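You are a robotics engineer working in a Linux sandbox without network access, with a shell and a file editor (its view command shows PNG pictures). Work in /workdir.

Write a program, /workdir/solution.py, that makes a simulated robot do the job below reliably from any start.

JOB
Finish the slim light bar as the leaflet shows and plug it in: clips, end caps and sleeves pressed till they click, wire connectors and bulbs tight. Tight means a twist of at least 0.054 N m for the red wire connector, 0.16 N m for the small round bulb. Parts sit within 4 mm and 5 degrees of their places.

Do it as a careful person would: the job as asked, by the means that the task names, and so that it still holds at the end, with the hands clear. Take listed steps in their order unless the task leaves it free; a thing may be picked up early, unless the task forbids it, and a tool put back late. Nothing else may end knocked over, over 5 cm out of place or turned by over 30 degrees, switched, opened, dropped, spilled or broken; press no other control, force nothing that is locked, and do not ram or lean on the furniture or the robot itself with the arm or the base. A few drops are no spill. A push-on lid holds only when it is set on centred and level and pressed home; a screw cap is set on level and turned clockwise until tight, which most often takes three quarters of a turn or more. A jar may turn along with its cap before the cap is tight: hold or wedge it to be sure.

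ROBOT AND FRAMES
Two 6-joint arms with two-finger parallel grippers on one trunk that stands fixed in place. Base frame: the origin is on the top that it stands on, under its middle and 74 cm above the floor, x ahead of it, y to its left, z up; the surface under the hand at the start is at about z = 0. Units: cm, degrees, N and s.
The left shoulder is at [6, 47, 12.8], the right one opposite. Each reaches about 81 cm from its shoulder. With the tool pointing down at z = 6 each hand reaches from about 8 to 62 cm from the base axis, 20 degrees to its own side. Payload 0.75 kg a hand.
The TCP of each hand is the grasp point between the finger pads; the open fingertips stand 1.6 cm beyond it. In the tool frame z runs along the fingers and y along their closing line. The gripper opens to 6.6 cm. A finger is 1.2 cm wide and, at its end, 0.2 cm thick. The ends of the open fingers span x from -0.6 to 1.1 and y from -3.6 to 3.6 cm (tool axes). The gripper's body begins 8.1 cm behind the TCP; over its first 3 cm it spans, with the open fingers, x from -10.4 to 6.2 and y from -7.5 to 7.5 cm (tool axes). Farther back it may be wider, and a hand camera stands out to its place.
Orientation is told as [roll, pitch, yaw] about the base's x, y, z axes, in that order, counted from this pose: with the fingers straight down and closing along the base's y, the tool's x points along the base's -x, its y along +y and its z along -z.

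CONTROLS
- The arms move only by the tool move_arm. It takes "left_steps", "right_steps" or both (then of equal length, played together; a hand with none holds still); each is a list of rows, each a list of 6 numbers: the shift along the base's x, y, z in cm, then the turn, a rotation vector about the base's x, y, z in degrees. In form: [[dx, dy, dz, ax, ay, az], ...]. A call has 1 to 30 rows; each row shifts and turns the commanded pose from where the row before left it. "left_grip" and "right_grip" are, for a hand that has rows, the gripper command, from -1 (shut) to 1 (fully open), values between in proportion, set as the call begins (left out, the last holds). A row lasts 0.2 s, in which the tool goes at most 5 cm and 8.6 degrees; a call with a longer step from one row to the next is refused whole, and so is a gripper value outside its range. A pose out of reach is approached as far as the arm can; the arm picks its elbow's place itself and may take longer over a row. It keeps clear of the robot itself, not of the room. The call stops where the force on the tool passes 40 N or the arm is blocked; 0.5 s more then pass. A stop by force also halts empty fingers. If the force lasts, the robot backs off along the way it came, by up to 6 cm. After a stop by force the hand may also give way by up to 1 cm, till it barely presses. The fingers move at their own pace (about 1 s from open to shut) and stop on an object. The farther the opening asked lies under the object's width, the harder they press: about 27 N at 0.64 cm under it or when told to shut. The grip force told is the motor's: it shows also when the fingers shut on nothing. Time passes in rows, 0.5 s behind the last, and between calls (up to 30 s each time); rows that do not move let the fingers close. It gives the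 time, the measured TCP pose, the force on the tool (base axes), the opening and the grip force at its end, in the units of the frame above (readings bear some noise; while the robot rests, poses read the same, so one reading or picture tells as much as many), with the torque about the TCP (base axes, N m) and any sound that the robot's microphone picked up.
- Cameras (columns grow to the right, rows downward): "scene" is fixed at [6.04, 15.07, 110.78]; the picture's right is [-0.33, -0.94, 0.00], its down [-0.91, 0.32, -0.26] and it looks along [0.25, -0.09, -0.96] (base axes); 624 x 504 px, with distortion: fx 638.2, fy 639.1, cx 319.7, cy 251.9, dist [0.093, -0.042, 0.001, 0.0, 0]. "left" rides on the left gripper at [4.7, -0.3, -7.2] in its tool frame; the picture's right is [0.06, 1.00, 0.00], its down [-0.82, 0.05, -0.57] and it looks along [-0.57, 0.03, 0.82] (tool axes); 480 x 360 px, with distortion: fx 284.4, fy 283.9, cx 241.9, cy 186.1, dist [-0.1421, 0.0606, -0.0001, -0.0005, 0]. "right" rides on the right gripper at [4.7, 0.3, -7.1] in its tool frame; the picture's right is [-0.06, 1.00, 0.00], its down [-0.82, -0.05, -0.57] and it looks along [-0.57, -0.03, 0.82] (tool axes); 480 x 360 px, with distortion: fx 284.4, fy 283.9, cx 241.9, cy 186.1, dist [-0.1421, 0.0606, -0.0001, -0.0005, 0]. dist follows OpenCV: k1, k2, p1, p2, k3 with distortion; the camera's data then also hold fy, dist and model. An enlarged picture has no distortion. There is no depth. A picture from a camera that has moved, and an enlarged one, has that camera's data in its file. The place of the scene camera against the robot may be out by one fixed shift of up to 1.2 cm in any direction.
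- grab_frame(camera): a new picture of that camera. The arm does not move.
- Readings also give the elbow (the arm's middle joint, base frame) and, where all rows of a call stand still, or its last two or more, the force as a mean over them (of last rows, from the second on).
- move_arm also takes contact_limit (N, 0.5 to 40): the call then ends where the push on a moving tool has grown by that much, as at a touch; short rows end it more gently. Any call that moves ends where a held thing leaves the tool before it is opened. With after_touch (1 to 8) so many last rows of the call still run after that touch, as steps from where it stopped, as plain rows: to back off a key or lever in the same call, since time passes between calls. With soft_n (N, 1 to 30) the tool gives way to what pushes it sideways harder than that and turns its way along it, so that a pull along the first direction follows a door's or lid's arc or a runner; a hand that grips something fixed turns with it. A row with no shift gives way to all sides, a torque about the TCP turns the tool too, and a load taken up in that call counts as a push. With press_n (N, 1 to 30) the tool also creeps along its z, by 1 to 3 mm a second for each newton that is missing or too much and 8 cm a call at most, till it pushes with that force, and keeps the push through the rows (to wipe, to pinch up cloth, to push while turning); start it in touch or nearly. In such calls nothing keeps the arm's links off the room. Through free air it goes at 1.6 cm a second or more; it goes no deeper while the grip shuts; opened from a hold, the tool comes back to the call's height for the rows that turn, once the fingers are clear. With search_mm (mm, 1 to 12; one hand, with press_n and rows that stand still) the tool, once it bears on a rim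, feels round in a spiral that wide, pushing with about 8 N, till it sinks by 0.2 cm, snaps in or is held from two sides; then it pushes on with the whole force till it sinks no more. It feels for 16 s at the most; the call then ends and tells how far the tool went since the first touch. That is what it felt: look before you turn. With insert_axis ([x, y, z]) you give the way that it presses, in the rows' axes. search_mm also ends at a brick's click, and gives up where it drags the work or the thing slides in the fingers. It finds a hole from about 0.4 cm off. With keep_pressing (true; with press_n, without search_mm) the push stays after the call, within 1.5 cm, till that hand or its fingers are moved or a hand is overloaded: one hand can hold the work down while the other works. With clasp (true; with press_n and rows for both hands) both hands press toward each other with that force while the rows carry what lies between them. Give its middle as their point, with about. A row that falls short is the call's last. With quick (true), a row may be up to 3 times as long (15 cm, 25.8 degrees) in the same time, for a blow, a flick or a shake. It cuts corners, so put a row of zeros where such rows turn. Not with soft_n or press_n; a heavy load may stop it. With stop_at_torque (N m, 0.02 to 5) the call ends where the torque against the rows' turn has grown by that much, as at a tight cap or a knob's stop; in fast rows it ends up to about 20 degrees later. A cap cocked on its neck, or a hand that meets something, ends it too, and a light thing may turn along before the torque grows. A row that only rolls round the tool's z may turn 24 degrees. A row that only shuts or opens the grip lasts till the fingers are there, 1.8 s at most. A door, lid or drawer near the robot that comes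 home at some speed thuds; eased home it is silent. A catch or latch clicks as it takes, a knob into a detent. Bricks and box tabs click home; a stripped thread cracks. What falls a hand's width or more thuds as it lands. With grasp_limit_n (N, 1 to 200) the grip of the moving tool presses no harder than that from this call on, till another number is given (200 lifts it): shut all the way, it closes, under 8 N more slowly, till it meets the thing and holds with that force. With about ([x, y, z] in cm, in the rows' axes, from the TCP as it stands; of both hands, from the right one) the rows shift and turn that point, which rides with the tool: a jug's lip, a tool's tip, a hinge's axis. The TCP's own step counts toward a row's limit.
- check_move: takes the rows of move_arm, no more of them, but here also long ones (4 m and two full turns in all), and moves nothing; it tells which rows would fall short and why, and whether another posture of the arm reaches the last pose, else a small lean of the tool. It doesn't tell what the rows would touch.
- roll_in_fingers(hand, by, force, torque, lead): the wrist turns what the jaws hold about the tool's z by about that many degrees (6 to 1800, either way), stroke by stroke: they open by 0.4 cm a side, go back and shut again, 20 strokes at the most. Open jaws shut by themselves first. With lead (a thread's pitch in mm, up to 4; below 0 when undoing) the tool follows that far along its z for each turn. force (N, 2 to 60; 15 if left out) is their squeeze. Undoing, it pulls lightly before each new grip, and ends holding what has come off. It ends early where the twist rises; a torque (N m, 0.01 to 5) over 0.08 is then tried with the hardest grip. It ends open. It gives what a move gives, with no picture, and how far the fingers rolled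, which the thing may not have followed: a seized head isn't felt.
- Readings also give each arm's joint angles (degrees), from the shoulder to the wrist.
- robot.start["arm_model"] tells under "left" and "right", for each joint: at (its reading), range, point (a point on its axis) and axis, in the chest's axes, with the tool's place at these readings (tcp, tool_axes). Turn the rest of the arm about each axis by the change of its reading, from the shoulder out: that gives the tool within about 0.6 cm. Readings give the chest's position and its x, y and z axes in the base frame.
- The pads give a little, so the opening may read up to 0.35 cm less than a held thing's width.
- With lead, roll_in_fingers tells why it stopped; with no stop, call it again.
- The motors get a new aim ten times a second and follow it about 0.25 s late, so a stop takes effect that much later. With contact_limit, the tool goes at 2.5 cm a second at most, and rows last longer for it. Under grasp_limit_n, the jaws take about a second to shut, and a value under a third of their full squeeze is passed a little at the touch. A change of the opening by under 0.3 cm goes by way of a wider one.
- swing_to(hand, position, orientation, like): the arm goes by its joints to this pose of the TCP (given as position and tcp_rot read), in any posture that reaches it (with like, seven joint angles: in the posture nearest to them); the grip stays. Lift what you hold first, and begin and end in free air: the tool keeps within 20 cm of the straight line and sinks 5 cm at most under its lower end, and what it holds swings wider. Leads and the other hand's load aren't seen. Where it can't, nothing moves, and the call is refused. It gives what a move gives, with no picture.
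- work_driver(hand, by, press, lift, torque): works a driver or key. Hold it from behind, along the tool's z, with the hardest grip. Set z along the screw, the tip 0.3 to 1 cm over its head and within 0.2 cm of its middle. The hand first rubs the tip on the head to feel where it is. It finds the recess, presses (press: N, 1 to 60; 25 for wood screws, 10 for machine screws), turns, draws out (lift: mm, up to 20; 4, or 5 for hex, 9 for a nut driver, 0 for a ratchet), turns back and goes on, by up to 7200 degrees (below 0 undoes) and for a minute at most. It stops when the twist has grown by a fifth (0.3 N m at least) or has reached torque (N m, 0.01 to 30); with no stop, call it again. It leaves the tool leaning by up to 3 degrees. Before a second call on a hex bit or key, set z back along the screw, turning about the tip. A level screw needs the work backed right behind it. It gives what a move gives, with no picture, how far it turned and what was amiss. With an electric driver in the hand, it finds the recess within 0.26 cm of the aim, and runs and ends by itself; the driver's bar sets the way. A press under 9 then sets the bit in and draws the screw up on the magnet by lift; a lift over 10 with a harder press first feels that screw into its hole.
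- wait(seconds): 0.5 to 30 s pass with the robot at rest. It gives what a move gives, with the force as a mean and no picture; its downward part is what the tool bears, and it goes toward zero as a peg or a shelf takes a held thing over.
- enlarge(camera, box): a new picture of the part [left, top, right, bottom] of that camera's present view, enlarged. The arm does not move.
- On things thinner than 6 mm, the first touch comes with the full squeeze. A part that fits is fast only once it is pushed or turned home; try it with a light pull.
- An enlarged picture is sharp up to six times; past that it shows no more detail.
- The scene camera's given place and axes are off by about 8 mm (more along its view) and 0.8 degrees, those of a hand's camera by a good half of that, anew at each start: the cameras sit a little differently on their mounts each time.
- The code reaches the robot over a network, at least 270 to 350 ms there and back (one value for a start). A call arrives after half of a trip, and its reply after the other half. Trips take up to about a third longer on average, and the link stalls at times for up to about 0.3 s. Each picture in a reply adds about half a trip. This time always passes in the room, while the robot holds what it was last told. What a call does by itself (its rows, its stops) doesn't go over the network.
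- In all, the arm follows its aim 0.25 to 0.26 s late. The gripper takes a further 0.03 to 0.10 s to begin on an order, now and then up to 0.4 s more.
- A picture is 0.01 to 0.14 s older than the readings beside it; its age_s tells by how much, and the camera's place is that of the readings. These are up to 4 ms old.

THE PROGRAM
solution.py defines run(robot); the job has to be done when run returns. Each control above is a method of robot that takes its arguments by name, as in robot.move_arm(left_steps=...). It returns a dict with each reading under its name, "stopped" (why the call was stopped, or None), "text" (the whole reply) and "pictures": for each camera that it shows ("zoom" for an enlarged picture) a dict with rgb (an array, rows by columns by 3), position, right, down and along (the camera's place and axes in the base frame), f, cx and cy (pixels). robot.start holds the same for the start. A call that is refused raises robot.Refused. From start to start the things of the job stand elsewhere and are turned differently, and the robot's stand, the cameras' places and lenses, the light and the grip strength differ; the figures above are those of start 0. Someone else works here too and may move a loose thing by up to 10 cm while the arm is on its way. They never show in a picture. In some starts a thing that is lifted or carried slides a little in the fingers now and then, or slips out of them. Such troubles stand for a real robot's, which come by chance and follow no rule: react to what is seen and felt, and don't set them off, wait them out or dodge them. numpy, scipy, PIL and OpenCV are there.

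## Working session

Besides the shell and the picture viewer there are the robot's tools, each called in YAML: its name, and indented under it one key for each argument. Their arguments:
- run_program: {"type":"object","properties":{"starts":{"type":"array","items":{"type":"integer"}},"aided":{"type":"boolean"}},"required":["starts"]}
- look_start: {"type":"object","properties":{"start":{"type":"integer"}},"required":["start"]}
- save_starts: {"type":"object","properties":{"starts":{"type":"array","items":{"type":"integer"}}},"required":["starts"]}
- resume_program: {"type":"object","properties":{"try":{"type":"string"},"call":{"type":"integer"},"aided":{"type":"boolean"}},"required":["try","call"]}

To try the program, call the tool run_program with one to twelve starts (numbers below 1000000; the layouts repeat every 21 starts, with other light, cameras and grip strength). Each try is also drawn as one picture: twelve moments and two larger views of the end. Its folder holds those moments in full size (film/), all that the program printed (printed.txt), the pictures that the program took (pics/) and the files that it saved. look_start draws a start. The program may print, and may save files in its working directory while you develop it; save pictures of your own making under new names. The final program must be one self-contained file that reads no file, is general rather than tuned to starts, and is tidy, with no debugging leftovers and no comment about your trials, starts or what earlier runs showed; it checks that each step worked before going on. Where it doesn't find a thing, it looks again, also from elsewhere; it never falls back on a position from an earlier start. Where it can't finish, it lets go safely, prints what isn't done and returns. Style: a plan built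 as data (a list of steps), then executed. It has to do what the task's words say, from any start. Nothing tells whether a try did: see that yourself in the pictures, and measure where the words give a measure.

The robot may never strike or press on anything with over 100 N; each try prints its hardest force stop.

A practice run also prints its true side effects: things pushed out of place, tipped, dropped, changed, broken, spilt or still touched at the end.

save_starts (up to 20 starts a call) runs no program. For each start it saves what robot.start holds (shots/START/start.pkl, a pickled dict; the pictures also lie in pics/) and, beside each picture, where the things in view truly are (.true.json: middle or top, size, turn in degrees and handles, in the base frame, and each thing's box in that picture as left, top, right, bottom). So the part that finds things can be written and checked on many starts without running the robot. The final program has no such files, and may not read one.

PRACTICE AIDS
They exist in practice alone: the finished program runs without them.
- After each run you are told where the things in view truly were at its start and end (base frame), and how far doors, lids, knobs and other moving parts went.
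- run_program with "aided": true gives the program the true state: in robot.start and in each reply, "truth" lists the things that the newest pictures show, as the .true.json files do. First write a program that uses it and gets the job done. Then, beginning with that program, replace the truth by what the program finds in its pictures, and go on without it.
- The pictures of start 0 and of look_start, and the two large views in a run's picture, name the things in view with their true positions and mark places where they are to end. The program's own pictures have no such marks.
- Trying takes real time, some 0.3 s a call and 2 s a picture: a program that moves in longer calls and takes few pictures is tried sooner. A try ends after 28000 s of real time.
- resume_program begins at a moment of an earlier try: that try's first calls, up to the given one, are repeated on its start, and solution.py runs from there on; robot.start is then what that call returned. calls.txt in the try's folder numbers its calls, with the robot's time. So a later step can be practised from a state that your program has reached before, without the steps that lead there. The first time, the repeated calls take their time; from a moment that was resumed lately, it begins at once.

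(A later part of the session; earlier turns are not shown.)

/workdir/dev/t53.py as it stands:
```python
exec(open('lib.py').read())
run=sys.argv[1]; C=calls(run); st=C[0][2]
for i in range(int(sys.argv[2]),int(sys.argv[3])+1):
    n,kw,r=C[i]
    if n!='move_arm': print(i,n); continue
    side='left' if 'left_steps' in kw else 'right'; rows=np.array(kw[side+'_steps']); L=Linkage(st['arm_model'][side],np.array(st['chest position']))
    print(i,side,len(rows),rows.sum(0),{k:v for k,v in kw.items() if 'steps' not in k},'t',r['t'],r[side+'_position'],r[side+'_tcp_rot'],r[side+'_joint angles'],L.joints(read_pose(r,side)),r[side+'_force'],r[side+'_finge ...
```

```bash
cd /workdir/runs; for r in 054_start*; do echo == $r; grep -E "TROUBLE|seek|END|stopped|press on|latches|thud|draw|short|out of reach|route" $r/log.txt | cut -c1-150;  awk '/STEP 6/{p=1} p' $r/log.txt | grep -E "poised|set on|heard|slid" | cut -c1-170; done
```

```text
== 054_start36
27 64s route end cap [10.3  44.97  1.84] L0(0)
53 144s route end cap [ 11.89 -39.1    2.78] R0(0)
79 193s route cover [-9.78 -3.    2.71] L0(2)
153 335s TROUBLE the cover did not go home
165 356s route cover [-9.77 -3.1   2.71] L0(2)
186 393s TROUBLE the cover did not go home
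204 427s press on end cap 6 [-0.04  0.04 -0.55 -0.12  0.08 -0.17] 0
205 430s latches 0 0
205 430s route cover [-9.73 -3.14  2.71] L0(2)
230 478s TROUBLE the cover did not go home
248 512s press on end cap 6 [-0.04  0.05 -0.54 -0.05  0.05  0.  ] 0
249 515s latches 0 0
249 515s route cover [-9.73 -3.21  2.72] L0(2)
268 550s TROUBLE the cover did not go home
286 584s press on end cap 6 [-0.06  0.09 -0.56  0.08  0.15 -0.02] 1
294 604s press on end cap 6 [-0.04 -0.01 -0.43  0.08 -0.03 -0.09] 0
295 606s latches 0 0
295 606s route cover [-9.69 -3.28  2.71] L0(2)
347 707s TROUBLE the cover did not go home
365 741s press on end cap 6 [ 0.06  0.04 -0.53 -0.17  0.12 -0.07] 1
373 760s press on end cap 6 [-0.   -0.03 -0.49  0.04 -0.04 -0.  ] 0
374 763s latches 0 0
374 763s route cover [-9.82 -3.38  2.71] L0(2)
396 808s TROUBLE the cover did not go home
414 842s press on end cap 6 [ 0.01  0.02 -0.53  0.03  0.17 -0.1 ] 0
415 845s latches 0 0
415 845s route cover [-9.75 -3.44  2.71] L0(2)
460 926s TROUBLE the cover did not go home
478 960s press on end cap 6 [-0.    0.   -0.51 -0.1   0.04  0.19] 1
486 980s press on end cap 6 [ 0.01  0.02 -0.5  -0.06  0.   -0.11] 0
487 983s latches 0 0
487 983s route cover [-9.68 -3.51  2.72] L0(2)
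509 1028s TROUBLE the cover did not go home
527 1062s press on end cap 6 [ 0.04  0.02 -0.51  0.12  0.19  0.03] 1
535 1082s press on end cap 6 [-0.05  0.01 -0.49  0.04  0.05  0.05] 0
536 1084s latches 0 0
536 1084s END real 1121
95 226s poised [-0.03  0.09  3.86  0.15  0.2  -0.05] [-57.3   37.94  58.53   2.73  82.14  36.38]
97 229s set on [-0.02  0.11  3.09  0.11  0.12 -0.03]
99 233s set on [ 0.1  -0.08  1.66 -0.06  0.15 -0.07]
102 241s slid [ 0.1  -0.09  1.55 -0.29  0.27 -0.03] 5.8
111 256s poised [-0.11  0.18  3.95  0.1   0.23  0.02] [-57.34  37.52  59.07   2.81  81.97  36.22]
113 259s set on [ 0.05  0.01  2.99 -0.24 -0.24  0.17]
115 263s set on [-0.02  0.    1.97 -0.22  0.05 -0.35]
118 270s slid [ 0.07 -0.07  1.97 -0.39 -0.07  0.03] 5.8
127 284s poised [-0.07  0.09  4.62 -0.11 -0.23  0.09] [-57.19  37.61  57.72   2.36  83.31  36.37]
129 288s set on [ 0.02  0.05  2.42  0.15 -0.21  0.12]
131 291s set on [ 0.01  0.16  1.49  0.02  0.34 -0.05]
134 299s slid [ 0.09  0.11  1.55 -0.25  0.67 -0.04] 5.81
143 314s poised [-0.03 -0.02  4.23 -0.09  0.12  0.13] [-57.41  37.65  58.31   2.8   82.25  36.06]
145 318s set on [-0.03  0.01  3.03 -0.24 -0.14 -0.22]
147 322s set on [-0.1   0.2   1.72 -0.09 -0.16 -0.09]
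150 330s slid [-0.02  0.1   1.83 -0.38 -0.12 -0.06] 5.8
180 382s poised [0.06 0.06 4.19 0.01 0.05 0.05] [-57.36  37.84  58.99   2.82  81.23  36.16]
182 386s set on [-0.05  0.01  2.43  0.11 -0.98  0.12]
183 389s       >> move_arm {'heard': 'pop'}
184 389s set on [-0.16  0.2   1.27  0.24  0.2  -0.13]
204 427s       >> move_arm {'heard': 'snap'}
220 457s poised [ 0.08 -0.13  4.18 -0.23 -0.17 -0.15] [-57.35  37.57  59.45   2.74  80.6   36.35]
222 461s set on [-0.15  0.15  2.65  0.22 -0.59  0.23]
224 464s set on [-0.13  0.23  1.46  0.13  0.68  0.16]
227 473s slid [-0.05  0.13  1.52 -0.08  0.85  0.09] 5.82
229 478s       >> move_arm {'heard': 'pop'}
248 512s       >> move_arm {'heard': 'snap'}
264 542s poised [ 0.04 -0.07  4.04 -0.08  0.08  0.18] [-57.38  37.74  59.22   2.8   80.9   35.93]
265 546s       >> move_arm {'heard': 'pop'}
266 546s set on [-0.11 -0.03  2.76  0.19 -0.11 -0.06]
294 604s       >> move_arm {'heard': 'snap'}
311 640s poised [-0.03  0.15  4.06  0.16  0.11 -0.15] [-57.3   37.6   59.53   2.71  81.12  36.53]
313 643s set on [ 0.1  -0.07  2.97 -0.11 -0.14 -0.15]
315 647s set on [-0.05  0.07  1.53 -0.14 -0.11 -0.19]
318 654s slid [ 0.03 -0.01  1.68 -0.27 -0.2  -0.27] 5.81
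327 669s poised [ 0.11 -0.19  4.54 -0.56 -0.4  -0.03] [-57.37  37.54  58.7    2.62  81.22  36.38]
329 673s set on [-0.09  0.13  2.77  0.11 -0.18 -0.02]
331 677s set on [-0.04  0.06  1.74 -0.15 -0.15 -0.11]
334 685s slid [-0.01  0.1   1.71 -0.17 -0.1  -0.16] 5.81
343 700s poised [ 0.05 -0.12  4.43 -0.42 -0.17  0.09] [-57.35  37.51  58.96   2.6   81.14  36.19]
344 704s       >> move_arm {'heard': 'pop'}
345 704s set on [ 0.02 -0.01  3.04 -0.13 -0.21  0.1 ]
373 760s       >> move_arm {'heard': 'snap'}
390 796s poised [ 0.03 -0.11  4.04  0.09  0.23 -0.16] [-57.34  37.87  59.1    2.68  81.08  36.19]
392 800s set on [ 0.06 -0.04  2.56 -0.07 -1.01  0.31]
393 804s       >> move_arm {'heard': 'pop'}
394 804s set on [ 0.02  0.22  1.42 -0.01  0.5   0.16]
414 842s       >> move_arm {'heard': 'snap'}
430 873s poised [-0.    0.1   4.2   0.07  0.13 -0.08] [-57.33  37.57  59.45   2.8   81.18  36.29]
432 876s set on [-0.02  0.03  3.11 -0.26 -0.35  0.01]
434 880s set on [-0.05  0.    1.96 -0.37 -0.26 -0.07]
437 888s slid [ 0.05 -0.09  2.09 -0.5  -0.6  -0.13] 5.81
446 902s poised [ 0.06 -0.11  4.54 -0.38 -0.3  -0.02] [-57.39  37.44  59.02   2.83  81.1   36.13]
448 907s set on [-0.   -0.13  2.83 -2.54 -0.04  0.07]
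456 919s poised [ 0.04  0.09  4.24  0.02 -0.05  0.1 ] [-57.86  39.52  55.98   4.16  84.61  35.51]
457 923s       >> move_arm {'heard': 'pop'}
458 923s set on [ 0.12 -0.15  3.07 -0.36 -0.52  0.13]
486 980s       >> move_arm {'heard': 'snap'}
503 1017s poised [-0.09  0.08  4.01  0.04  0.11  0.14] [-57.38  37.56  59.5    2.51  80.74  36.16]
505 1021s set on [ 0.06 -0.02  2.94 -0.17 -0.28 -0.01]
506 1024s       >> move_arm {'heard': 'pop'}
507 1024s set on [-0.02  0.08  1.72 -0.19  0.14 -0.15]
535 1082s       >> move_arm {'heard': 'snap'}
== 054_start38
34 118s seek there [ 8.37 24.18  2.72] 0.6650300569047435
34 118s route end cap [ 8.37 24.18  2.72] L0(1)
61 170s route end cap [ 22.18 -43.53   1.85] R0(0)
87 226s route cover [-9.95 -0.01  2.76] R0(1)
108 269s TROUBLE the cover did not go home
127 310s press on end cap 6 [ 0.   -0.07 -0.53 -0.04 -0.    0.12] 1
135 330s press on end cap 6 [ 0.01  0.04 -0.44  0.22 -0.17  0.06] 0
136 333s latches 0 0
136 333s route cover [-10.05  -0.12   2.72] R0(1)
161 389s END real 450
102 256s poised [ 0.05  0.17  4.29  0.21 -0.06 -0.03] [ 52.96  33.22  66.74   1.57  81.66 -36.08]
104 260s set on [-0.01 -0.09  2.78 -0.12  0.29  0.  ]
105 264s       >> move_arm {'heard': 'pop'}
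106 264s set on [ 0.09 -0.1   1.23 -0.22 -0.46  0.09]
135 330s       >> move_arm {'heard': 'snap'}
152 369s poised [ 0.1  -0.09  4.1  -0.6   0.49 -0.11] [ 52.53  32.05  69.31   1.01  80.34 144.16]
154 372s set on [-0.15  0.    2.63 -0.62  0.79 -0.08]
156 376s set on [-0.11 -0.15  1.35 -0.01  0.2  -0.05]
159 384s slid [-0.07 -0.09  0.02  0.45 -0.14  0.04] 5.8
== 054_start39
27 68s route end cap [ 1.86 33.9   2.77] L0(0)
57 156s route end cap [ 17.36 -31.43   2.02] R0(1)
85 212s route cover [-15.89  -0.76   2.62] R0(2)
109 264s END real 354
100 243s poised [-0.03  0.03  4.04  0.06  0.11 -0.01] [ 55.99  45.04  46.16   0.81  91.88 -34.06]
102 247s set on [-0.05 -0.03  2.91  0.04  0.22  0.03]
104 251s set on [-0.1   0.02  1.74  0.02  0.33 -0.05]
107 259s slid [-0.07  0.   -0.   -0.28 -0.55 -0.01] 5.79
== 054_start40
27 66s route end cap [-8.71 41.77  1.83] L0(0)
53 148s route end cap [ 12.79 -40.73   2.26] R0(1)
83 209s       >> move_arm {'stopped': 'stopped in row 12 (right hand): the force on the tool passed its limit at 40 N (the readings are from after the
113 264s route cover [-9.98 -0.01  2.71] R0(1)
161 356s       >> move_arm {'stopped': 'stopped in row 9 (right hand): the held thing left the tool; the commanded pose is now the measured one'}
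161 356s TROUBLE the right arm did not finish a move: stopped in row 9 (right hand): the held thing left the tool; the commanded pose is now the measu
193 433s seek all []
193 433s TROUBLE no cover was found
221 508s seek all []
221 508s TROUBLE no cover was found
251 586s seek all [(array([-0.11, -0.06,  3.9 ]), np.float64(0.89))]
251 586s route cover [-0.11 -0.06  3.9 ] R0(1)
285 656s END real 607
129 297s poised [-0.05 -0.25  3.72 -0.6   0.28 -0.03] [ 56.58  42.82  50.73   1.41  87.05 -34.6 ]
131 301s set on [ 0.05 -0.07  2.96 -2.18 -0.17 -0.06]
139 313s poised [ 0.06  0.15  4.14  0.26 -0.12  0.26] [ 56.24  40.86  53.51   2.65  83.46 -35.44]
141 317s set on [-0.1  -0.1   2.78 -0.11  0.12 -0.11]
143 320s set on [-0.09 -0.07  1.59 -0.03 -0.22 -0.09]
146 329s slid [-0.16 -0.09  0.96  0.13  0.68 -0.04] 5.8
155 344s poised [-0.05 -0.02  4.32  0.07 -0.24 -0.09] [ 56.34  40.36  52.71   2.37  84.91 -34.85]
157 348s set on [ 0.05 -0.04  2.65  0.16 -0.19 -0.1 ]
159 352s set on [-0.02 -0.08  1.37 -0.11  0.1   0.21]
266 618s poised [-0.02  0.05  4.25  0.38 -0.    0.02] [ 57.09  42.03  51.13   0.37  86.12 -34.13]
268 622s set on [ 0.05  0.06  2.82  1.84 -0.65 -0.  ]
276 636s poised [-0.13 -0.12  3.88 -0.29  0.2  -0.03] [ 57.07  44.7   47.04   0.4   90.7  -34.11]
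278 639s set on [ 0.06  0.01  2.68  0.09 -0.22  0.01]
280 643s set on [ 0.07 -0.05  1.84  0.1  -0.29  0.08]
283 651s slid [ 0.03 -0.    0.05  0.01  0.01  0.15] 5.81
== 054_start43
34 116s seek there [ 7.69 31.    5.46] 0.7059558688295673
34 116s route end cap [ 8.37 40.05  1.85] L0(1)
64 177s route end cap [ 12.4  -44.1    0.78] R50u(13)
120 290s       >> move_arm {'stopped': 'stopped in row 9 (right hand): the force on the tool passed its limit at 40 N (the readings are from after the
122 294s       >> move_arm {'stopped': 'stopped in row 10 (right hand): the force on the tool passed its limit at 44 N (the readings are from after th
142 326s       >> move_arm {'stopped': 'stopped in row 9 (right hand): the force on the tool passed its limit at 40 N (the readings are from after the
144 329s       >> move_arm {'stopped': 'stopped in row 9 (right hand): the force on the tool passed its limit at 43 N (the readings are from after the
168 368s       >> move_arm {'stopped': 'stopped in row 10 (right hand): the force on the tool passed its limit at 43 N (the readings are from after th
171 372s TROUBLE the end cap did not go home
184 405s seek there [ 12.77 -44.03   0.72] 0.6076523260266504
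184 405s route end cap [ 12.77 -44.03   0.72] R30d(9)
228 490s route cover [-8.79  6.67  2.7 ] R0(2)
252 541s END real 646
243 521s poised [ 0.   -0.04  4.14 -0.14 -0.27  0.05] [ 58.91  25.9   79.07   1.13  73.84 -35.4 ]
245 525s set on [ 0.07 -0.    2.69 -0.01 -0.31  0.11]
247 529s set on [ 0.07  0.06  1.36 -0.05 -0.13 -0.17]
250 536s slid [ 0.01 -0.01  0.05 -0.03  0.43 -0.23] 5.81
== 054_start53
34 114s seek there [ 3.49 46.47  4.53] 0.700949148591345
34 114s route end cap [ 2.59 31.29  2.77] L0(1)
61 164s route end cap [ 20.34 -32.78   1.85] R0(1)
89 222s route cover [-18.03  -0.17   2.47] L0(1)
163 368s TROUBLE the cover did not go home
175 390s route cover [-18.09  -0.31   2.44] L0(2)
196 428s TROUBLE the cover did not go home
214 464s press on end cap 6 [-0.13 -0.05 -0.5  -0.02  0.18  0.1 ] 0
215 467s latches 0 0
215 467s route cover [-18.08  -0.32   2.52] L0(2)
288 609s TROUBLE the cover did not go home
300 631s route cover [-18.07  -0.38   2.49] L0(2)
337 700s TROUBLE the cover did not go home
355 736s press on end cap 6 [-0.03 -0.02 -0.48 -0.1   0.04  0.16] 0
356 739s latches 0 0
356 739s route cover [-18.07  -0.47   2.5 ] L0(2)
429 883s TROUBLE the cover did not go home
441 906s route cover [-18.06  -0.51   2.47] L0(2)
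451 925s       >> move_arm {'stopped': 'stopped in row 10 (left hand): the held thing left the tool; the commanded pose is now the measured one'}
451 925s TROUBLE the left arm did not finish a move: stopped in row 10 (left hand): the held thing left the tool; the commanded pose is now the measur
482 999s seek all [(array([-19.88,   0.05,   2.46]), np.float64(0.9))]
482 999s route cover [-19.88   0.05   2.46] L0(1)
551 1141s TROUBLE the cover did not go home
563 1163s route cover [-19.91  -0.05   2.42] L0(1)
630 1292s TROUBLE the cover did not go home
642 1313s END real 1295
105 257s poised [-0.04  0.    4.14 -0.1  -0.11  0.13] [-51.29  29.86  72.84  -1.34  80.04  37.05]
107 260s set on [-0.15  0.11  2.68  0.11  0.64  0.  ]
109 264s set on [ 0.05  0.06  1.35 -0.07  0.05 -0.14]
112 272s slid [ 0.05  0.12  1.32 -0.04 -0.07 -0.4 ] 5.8
121 287s poised [-0.05  0.03  4.13  0.06 -0.07 -0.24] [-51.9   29.09  74.1    0.08  78.61  36.27]
123 291s set on [-0.04 -0.02  2.77 -0.18  0.11  0.02]
125 294s set on [-0.04  0.07  1.49 -0.2   0.23 -0.09]
128 302s slid [ 0.06  0.07  1.47 -0.31 -1.03 -0.02] 5.8
137 317s poised [ 0.04  0.08  4.05  0.23  0.29 -0.01] [-51.68  29.52  73.56  -0.12  79.12  36.33]
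139 320s set on [ 0.1   0.02  2.86 -0.07 -0.01 -0.08]
141 324s set on [ 0.07  0.07  1.54 -0.15 -0.18 -0.24]
144 332s slid [ 0.13  0.11  1.6  -0.2  -1.49 -0.29] 5.79
153 347s poised [ 0.05  0.11  4.23  0.19  0.04 -0.06] [-51.8   29.2   73.73   0.2   79.04  36.24]
155 350s set on [-0.05  0.02  2.79  0.09  0.03 -0.19]
157 354s set on [-0.03  0.17  1.75  0.12  0.1  -0.36]
160 362s slid [ 0.02  0.    1.7  -0.36 -0.63 -0.17] 5.8
190 416s poised [ 0.04 -0.16  4.06 -0.1  -0.25 -0.11] [-51.41  30.12  72.83  -1.13  79.75  36.78]
192 420s set on [ 0.03  0.11  2.77 -0.18  0.19 -0.05]
193 424s       >> move_arm {'heard': 'pop'}
194 424s set on [0.09 0.11 1.52 0.23 0.34 0.02]
214 464s       >> move_arm {'heard': 'snap'}
230 497s poised [-0.07  0.02  4.16  0.11  0.06  0.15] [-51.33  29.95  72.79  -1.25  80.29  36.77]
232 501s set on [-0.12 -0.03  2.69 -0.05  0.37  0.12]
234 504s set on [ 0.03  0.12  1.39  0.17 -0.63  0.22]
237 512s slid [-0.    0.13  1.35 -0.16 -0.36  0.2 ] 5.81
246 527s poised [-0.03 -0.05  4.18 -0.2  -0.41  0.02] [-51.52  29.48  73.39  -0.79  79.45  36.62]
248 531s set on [-0.02  0.02  2.77 -0.04 -0.06  0.02]
250 535s set on [-0.01  0.15  1.43  0.1  -1.02 -0.05]
253 543s slid [-0.04  0.14  1.49 -0.13 -0.62 -0.05] 5.79
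262 558s poised [-0.01 -0.07  4.26 -0.14 -0.52  0.01] [-51.53  29.51  73.21  -0.79  79.59  36.61]
264 562s set on [-0.02 -0.09  2.65 -0.16  0.14 -0.05]
266 565s set on [ 0.05  0.03  1.37 -0.11 -0.5  -0.2 ]
269 573s slid [ 0.02  0.11  1.43 -0.26  0.14 -0.22] 5.81
278 588s poised [-0.11 -0.04  4.14  0.01  0.08 -0.18] [-51.56  29.99  72.66  -1.01  80.21  36.8 ]
280 592s set on [ 0.01  0.09  2.84  0.05  0.19 -0.  ]
282 596s set on [ 0.04  0.14  1.56  0.18  0.01 -0.04]
285 603s slid [ 0.06  0.02  1.64 -0.14  0.03 -0.06] 5.83
315 658s poised [ 0.12 -0.04  4.21 -0.16 -0.24  0.17] [-51.22  29.97  72.89  -1.26  79.68  36.71]
317 662s set on [-0.11  0.12  2.81  0.03  0.32 -0.28]
319 666s set on [-0.04  0.11  1.5   0.26 -0.16  0.06]
322 674s slid [-0.01  0.13  1.58  0.15 -0.09  0.06] 5.79
331 688s poised [ 0.05 -0.02  4.34 -0.15 -0.51  0.04] [-51.28  29.66  73.01  -1.17  79.81  36.83]
333 692s set on [ 0.09  0.07  2.77 -0.12  0.01 -0.08]
334 696s       >> move_arm {'heard': 'pop'}
335 696s set on [-0.06  0.13  1.53 -0.04 -0.96 -0.05]
355 736s       >> move_arm {'heard': 'snap'}
371 769s poised [ 0.02 -0.07  4.16 -0.13  0.04 -0.06] [-51.14  29.74  73.39  -1.53  79.37  37.15]
373 773s set on [ 0.06 -0.09  2.69 -1.05  0.18 -0.07]
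375 777s set on [ 0.08  0.02  1.41  0.24 -0.43 -0.1 ]
378 784s slid [ 0.06  0.09  1.48  0.11 -0.27 -0.12] 5.78
387 800s poised [-0.07  0.07  4.07  0.01  0.22 -0.13] [-52.02  29.63  73.77   0.59  79.27  35.84]
389 803s set on [-0.01 -0.02  2.76 -0.05  0.12 -0.2 ]
391 807s set on [-0.04 -0.05  1.52 -0.14 -0.43 -0.23]
394 815s slid [-0.02 -0.13  1.51 -0.2  -1.73 -0.12] 5.81
403 830s poised [-0.06 -0.03  4.21 -0.23 -0.12 -0.05] [-51.34  30.38  72.09  -1.18  81.15  36.92]
405 834s set on [ 0.13  0.    2.86  0.03 -0.33 -0.09]
407 838s set on [ 0.09  0.03  1.55  0.27 -0.27 -0.04]
410 846s slid [ 0.15 -0.01  1.63 -0.11 -0.12 -0.02] 5.8
419 862s poised [ 0.04 -0.07  4.21 -0.21 -0.11  0.03] [-51.21  30.65  71.62  -1.33  81.47  37.16]
421 865s set on [-0.    0.04  2.7   0.27  0.44  0.07]
423 869s set on [ 0.14  0.04  1.29  0.07 -0.49 -0.06]
426 877s slid [ 0.06  0.11  1.24 -0.21 -0.09 -0.29] 5.81
499 1042s poised [-0.06  0.17  4.01  0.15 -0.07  0.02] [-51.25  29.59  73.62  -1.14  79.63  37.04]
501 1045s set on [ 0.05 -0.02  2.74 -0.08  0.49 -0.05]
503 1049s set on [ 0.02  0.07  1.51  0.09 -0.2  -0.18]
506 1057s slid [ 0.06  0.07  1.51  0.16 -0.8  -0.21] 5.79
515 1072s poised [ 0.08 -0.06  4.21 -0.15 -0.35 -0.38] [-50.97  30.09  72.27  -1.91  80.61  37.86]
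517 1076s set on [-0.07  0.01  2.75  0.04  0.   -0.02]
519 1080s set on [-0.05 -0.01  1.28  0.09  0.32 -0.18]
522 1088s slid [-0.03 -0.02  1.3  -0.03  0.14 -0.29] 5.8
531 1103s poised [-0.04  0.08  4.05  0.14  0.15 -0.  ] [-50.89  30.23  72.34  -2.23  80.99  37.58]
533 1107s set on [ 0.01 -0.11  2.82 -0.18  0.03  0.01]
535 1111s set on [ 0.03  0.02  1.45  0.14 -0.05 -0.08]
538 1118s slid [ 0.08  0.12  1.53 -0.22 -0.48 -0.07] 5.81
547 1134s poised [-0.11  0.11  4.2   0.06  0.24  0.18] [-51.    30.08  72.31  -2.18  80.75  37.38]
549 1138s set on [ 0.08 -0.18  3.07 -1.76 -0.41  0.  ]
578 1190s poised [-0.02 -0.15  4.11 -0.1   0.05 -0.16] [-51.07  30.05  71.52  -1.95  81.52  37.43]
580 1194s set on [-0.08  0.08  2.76  0.15  0.08  0.24]
582 1198s set on [-0.09  0.06  1.59 -0.15  0.05  0.19]
585 1206s slid [ 0.03 -0.06  1.73 -0.1  -0.48  0.19] 5.81
594 1221s poised [-0.09  0.17  4.22  0.08 -0.03 -0.08] [-51.1   29.35  72.48  -1.57  81.1   37.24]
596 1225s set on [-0.01 -0.05  2.71 -0.16  0.04  0.33]
598 1228s set on [ 0.11  0.01  1.38  0.18 -0.49 -0.08]
601 1237s slid [ 0.11 -0.03  1.25 -0.43 -0.78 -0.02] 5.77
610 1252s poised [-0.   -0.04  4.18 -0.07 -0.06  0.01] [-50.96  29.9   71.66  -2.03  81.59  37.35]
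612 1256s set on [-0.12  0.01  2.72  0.03  0.28  0.05]
614 1260s set on [ 0.02 -0.01  1.5   0.23 -0.14  0.04]
617 1268s slid [ 0.09 -0.11  1.56 -0.18 -0.34  0.06] 5.8
626 1284s poised [-0.02  0.06  4.05  0.05 -0.09  0.15] [-51.01  29.77  72.07  -1.83  81.26  37.07]
628 1288s set on [ 0.01  0.19  2.9   2.37 -0.38  0.29]
== 054_start55
35 121s seek there [ 16.68 -29.46   1.97] 0.2314312942681345
35 121s seek near [(array([ 17.41, -29.6 ,   2.29]), np.float64(0.52)), (array([ 17.3 , -18.76,   3.29]), np.float64(0.31)), (array([ 12.78, -13.2 ,  
35 121s route end cap [-14.09  43.86   1.84] L5u(2)
65 202s route end cap [ 17.41 -29.6    2.29] R0(2)
95 265s route cover [-9.95 -0.01  2.76] R0(2)
117 313s TROUBLE the cover did not go home
137 362s press on end cap 6 [-0.01  0.15 -0.46 -0.04 -0.03  0.29] 1
145 382s press on end cap 6 [-0.08 -0.01 -0.41 -0.12  0.14  0.05] 0
146 384s latches 0 0
146 384s route cover [-10.15  -0.33   2.73] R0(2)
156 412s       >> move_arm {'stopped': 'stopped in row 30 (right hand): the held thing left the tool; the commanded pose is now the measured one'}
156 412s TROUBLE the right arm did not finish a move: stopped in row 30 (right hand): the held thing left the tool; the commanded pose is now the meas
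186 488s seek all [(array([0.49, 1.39, 3.83]), np.float64(0.25)), (array([-4.13,  1.3 ,  3.02]), np.float64(0.23)), (array([-1.78,  4.41,  4.12]), np.
186 488s TROUBLE no cover was found
214 567s seek all [(array([-1.96,  3.95,  3.36]), np.float64(0.24)), (array([-9.05,  5.66,  2.77]), np.float64(0.17)), (array([-6.73,  3.52,  2.36]), 
214 567s TROUBLE no cover was found
244 650s seek all [(array([-11.54,   8.63,   2.64]), np.float64(0.22)), (array([-1.26,  4.69,  3.92]), np.float64(0.19)), (array([-20.39,  17.42,   1.
244 650s TROUBLE no cover was found
274 733s seek all [(array([-2.61,  3.73,  2.97]), np.float64(0.22)), (array([-11.81,   9.9 ,   2.86]), np.float64(0.18)), (array([-22.89,  16.18,   1.
274 733s TROUBLE no cover was found
304 818s seek all [(array([-2.28,  3.08,  3.48]), np.float64(0.23)), (array([-18.51,  15.74,   1.9 ]), np.float64(0.21)), (array([-21.88,  18.78,   1.
304 818s TROUBLE no cover was found
334 905s seek all [(array([-19.75,  16.86,   1.78]), np.float64(0.24)), (array([-2.31,  3.29,  3.84]), np.float64(0.21)), (array([-4.97,  6.47,  2.6 ]
334 905s TROUBLE no cover was found
334 905s END real 857
111 301s poised [-0.03  0.06  4.17 -0.49  0.51  0.04] [ 56.26  41.29  52.65   1.89  85.71 147.21]
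113 305s set on [-0.02 -0.1   2.85 -0.52  0.14 -0.4 ]
114 309s       >> move_arm {'heard': 'pop'}
115 309s set on [-0.08 -0.01  1.86  0.22  0.49 -0.47]
145 382s       >> move_arm {'heard': 'snap'}
== 054_start56
27 65s route end cap [14.62 34.12  2.58] L0(1)
54 151s route end cap [-21.74 -37.63   1.84] R10u(7)
88 216s route cover [-9.99  0.    2.68] L0(1)
140 318s TROUBLE the cover did not go home
158 353s press on end cap 6 [-0.07  0.05 -0.49  0.44  0.1  -0.08] 1
166 373s press on end cap 6 [-0.06 -0.04 -0.45  0.02 -0.13 -0.1 ] 0
167 376s latches 0 0
167 376s route cover [-10.03  -0.05   2.69] L0(1)
235 508s TROUBLE the cover did not go home
247 529s route cover [-9.98 -0.01  2.7 ] L0(1)
271 575s END real 614
104 250s poised [-0.05  0.04  4.03 -0.08  0.36  0.02] [-54.89  36.94  60.91  -4.35  80.49  34.95]
106 254s set on [ 0.06 -0.04  2.69  0.09 -0.28  0.01]
108 257s set on [ 0.08  0.07  1.36  0.15 -0.39 -0.09]
111 265s slid [ 0.05  0.01  1.33  0.07  0.16 -0.08] 5.78
120 280s poised [0.03 0.05 4.11 0.03 0.22 0.01] [-54.83  37.1   60.32  -4.37  81.07  35.08]
122 284s set on [-0.02  0.26  3.    2.28  0.06 -0.09]
130 296s poised [ 0.06  0.    4.34 -0.18 -0.36  0.27] [-54.47  35.02  63.52  -5.35  77.58  35.42]
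132 300s set on [-0.03  0.05  2.89 -0.34 -0.18  0.19]
134 304s set on [-0.03  0.12  1.68 -0.14  0.16 -0.33]
137 312s slid [ 0.04 -0.01  1.78  0.02  0.27 -0.31] 5.77
139 318s       >> move_arm {'heard': 'pop'}
166 373s       >> move_arm {'heard': 'snap'}
183 409s poised [-0.04 -0.01  4.09  0.06 -0.4  -0.23] [-55.24  37.07  60.54  -3.87  80.54  34.9 ]
185 413s set on [-0.09  0.    2.64  0.1  -0.16 -0.12]
187 416s set on [-0.05  0.06  1.38  0.18  0.15  0.08]
190 425s slid [-0.06  0.07  1.39 -0.46  1.04  0.12] 5.79
199 440s poised [ 0.01 -0.02  4.04 -0.08  0.03  0.01] [-55.04  37.81  59.2   -4.21  81.86  34.89]
201 444s set on [-0.    0.08  2.97 -0.1  -0.03 -0.09]
203 447s set on [-0.1   0.14  1.54 -0.02  0.03  0.09]
206 455s slid [-0.09  0.05  1.53 -1.22  0.71  0.12] 5.81
215 470s poised [-0.05  0.04  4.06  0.07  0.07 -0.1 ] [-55.87  37.95  58.71  -2.29  82.46  34.04]
217 474s set on [ 0.02 -0.02  2.8  -0.1  -0.47  0.02]
219 478s set on [-0.08 -0.    1.69 -0.02 -0.19 -0.18]
222 486s slid [-0.05 -0.12  1.74 -0.34 -0.68 -0.18] 5.8
231 501s poised [ 0.06  0.09  4.08  0.19 -0.16  0.4 ] [-55.3   38.82  57.07  -3.29  84.26  34.18]
233 505s set on [-0.03  0.3   2.75  2.6   0.29  0.18]
262 556s poised [ 0.09 -0.02  3.81  0.17  0.1   0.29] [-55.59  36.41  62.18  -2.34  78.86  33.93]
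264 559s set on [-0.15 -0.02  2.59  0.19 -0.07 -0.14]
266 563s set on [-0.09  0.09  1.61 -0.1   0.43 -0.22]
269 570s slid [ 0.02  0.14  0.06  0.13 -0.45 -0.16] 5.81
```

```bash
cd /workdir/runs; for r in 03[3-9]* 04* 05*; do [ -f $r/log.txt ] && awk -v r=$r '/STEP/{k=$5" "$6} /gripped/{n++} />>.*left the tool/{print r, $1, k, $9,$10} END{print r, "carries", n}' $r/log.txt; done | grep -v "carries $" | tr '\n' ';' | cut -c1-4000; echo; cd ../dev; python3 t53.py 054_start55 153 158 | cut -c1-260
```

```text
033_start0 carries 19;033_start2 carries 16;034_start0 carries 1;035_start0 carries 2;036_start1 carries 21;036_start3 carries 17;036_start4 carries 23;036_start9 721 bulb [ 7 (right;036_start9 carries 19;041_start1 carries 18;041_start16 carries 18;041_start4 carries 26;041_start7 carries 22;043_start4 carries 1;044_start4 carries 1;045_start4 carries 1;046_start4 carries 5;047_start26 carries 19;047_start27 carries 23;047_start29 carries 20;047_start31 carries 18;048_start32 carries 18;048_start33 carries 17;048_start34 carries 23;048_start35 carries 20;049_start34 carries 1;050_start34 288  11 (right;050_start34 carries 1;051_start34 carries 1;052_start34 346 cover [0. 11 (right;052_start34 carries 6;053_start34 298  2 (right;053_start34 carries 3;054_start36 carries 10;054_start38 carries 4;054_start39 carries 3;054_start40 161 cover [0. 9 (right;054_start40 carries 4;054_start43 carries 4;054_start53 451 cover [0. 10 (left;054_start53 carries 10;054_start55 156 cover [0. 30 (right;054_start55 carries 4;054_start56 carries 5;

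153 right 1 [0. 0. 0. 0. 0. 0.] {'grasp_limit_n': 200, 'right_grip': -1.0} t 400.7 [25.39, -1.2, 3.87] [0.8, -1.2, 88.3] [66.6, 33.3, 0.0, 77.8, 1.2, 68.2, -22.2] [ 66.57  33.21  77.81   1.28  68.16 -22.21] [4.9, 8.8, 1.7] 5.78 {"right joints allow a turn abou
154 right 6 [-0.05 -0.08  2.96 -0.04 -0.01  0.13] {} t 402.7 [25.29, -1.39, 6.2] [1.1, -0.5, 88.4] [66.6, 31.8, 0.0, 75.6, 1.3, 72.6, -22.3] [ 66.58  31.73  75.68   1.27  72.54 -22.21] [-4.2, -9.9, -7.8] 5.78 {"right joints allow a turn about the tool's z of":
155 grab_frame
156 right 30 [   8.66   -0.09    7.06   -1.32    5.02 -150.47] {} t 411.5 [33.94, -1.04, 14.82] [0.0, 1.2, -61.9] [58.3, 39.5, 0.0, 45.5, 1.1, 94.3, 120.2] [ 58.31  39.47  45.45   1.04  94.47 120.3 ] [-3.4, -5.9, -3.1] 0.03 {'stopped': 'stopped in row 30 (righ
157 right 1 [0. 0. 0. 0. 0. 0.] {'grasp_limit_n': 200, 'right_grip': -1.0} t 412.6 [33.94, -1.03, 14.83] [0.1, 1.2, -61.9] [58.3, 39.5, 0.0, 45.5, 1.1, 94.3, 120.2] [ 58.33  39.4   45.56   0.99  94.35 120.32] [-3.4, -5.3, -2.2] 0.03 {"right joints allow a turn
158 right 1 [0. 0. 0. 0. 0. 0.] {'grasp_limit_n': 200, 'right_grip': -0.6272727272727272} t 413.8 [33.95, -1.03, 14.84] [0.1, 1.2, -61.6] [58.3, 39.5, 0.0, 45.5, 1.0, 94.3, 119.9] [ 58.32  39.43  45.49   0.99  94.4  120.01] [-4.6, -7.7, -3.5] 1.2 {"right joint
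```

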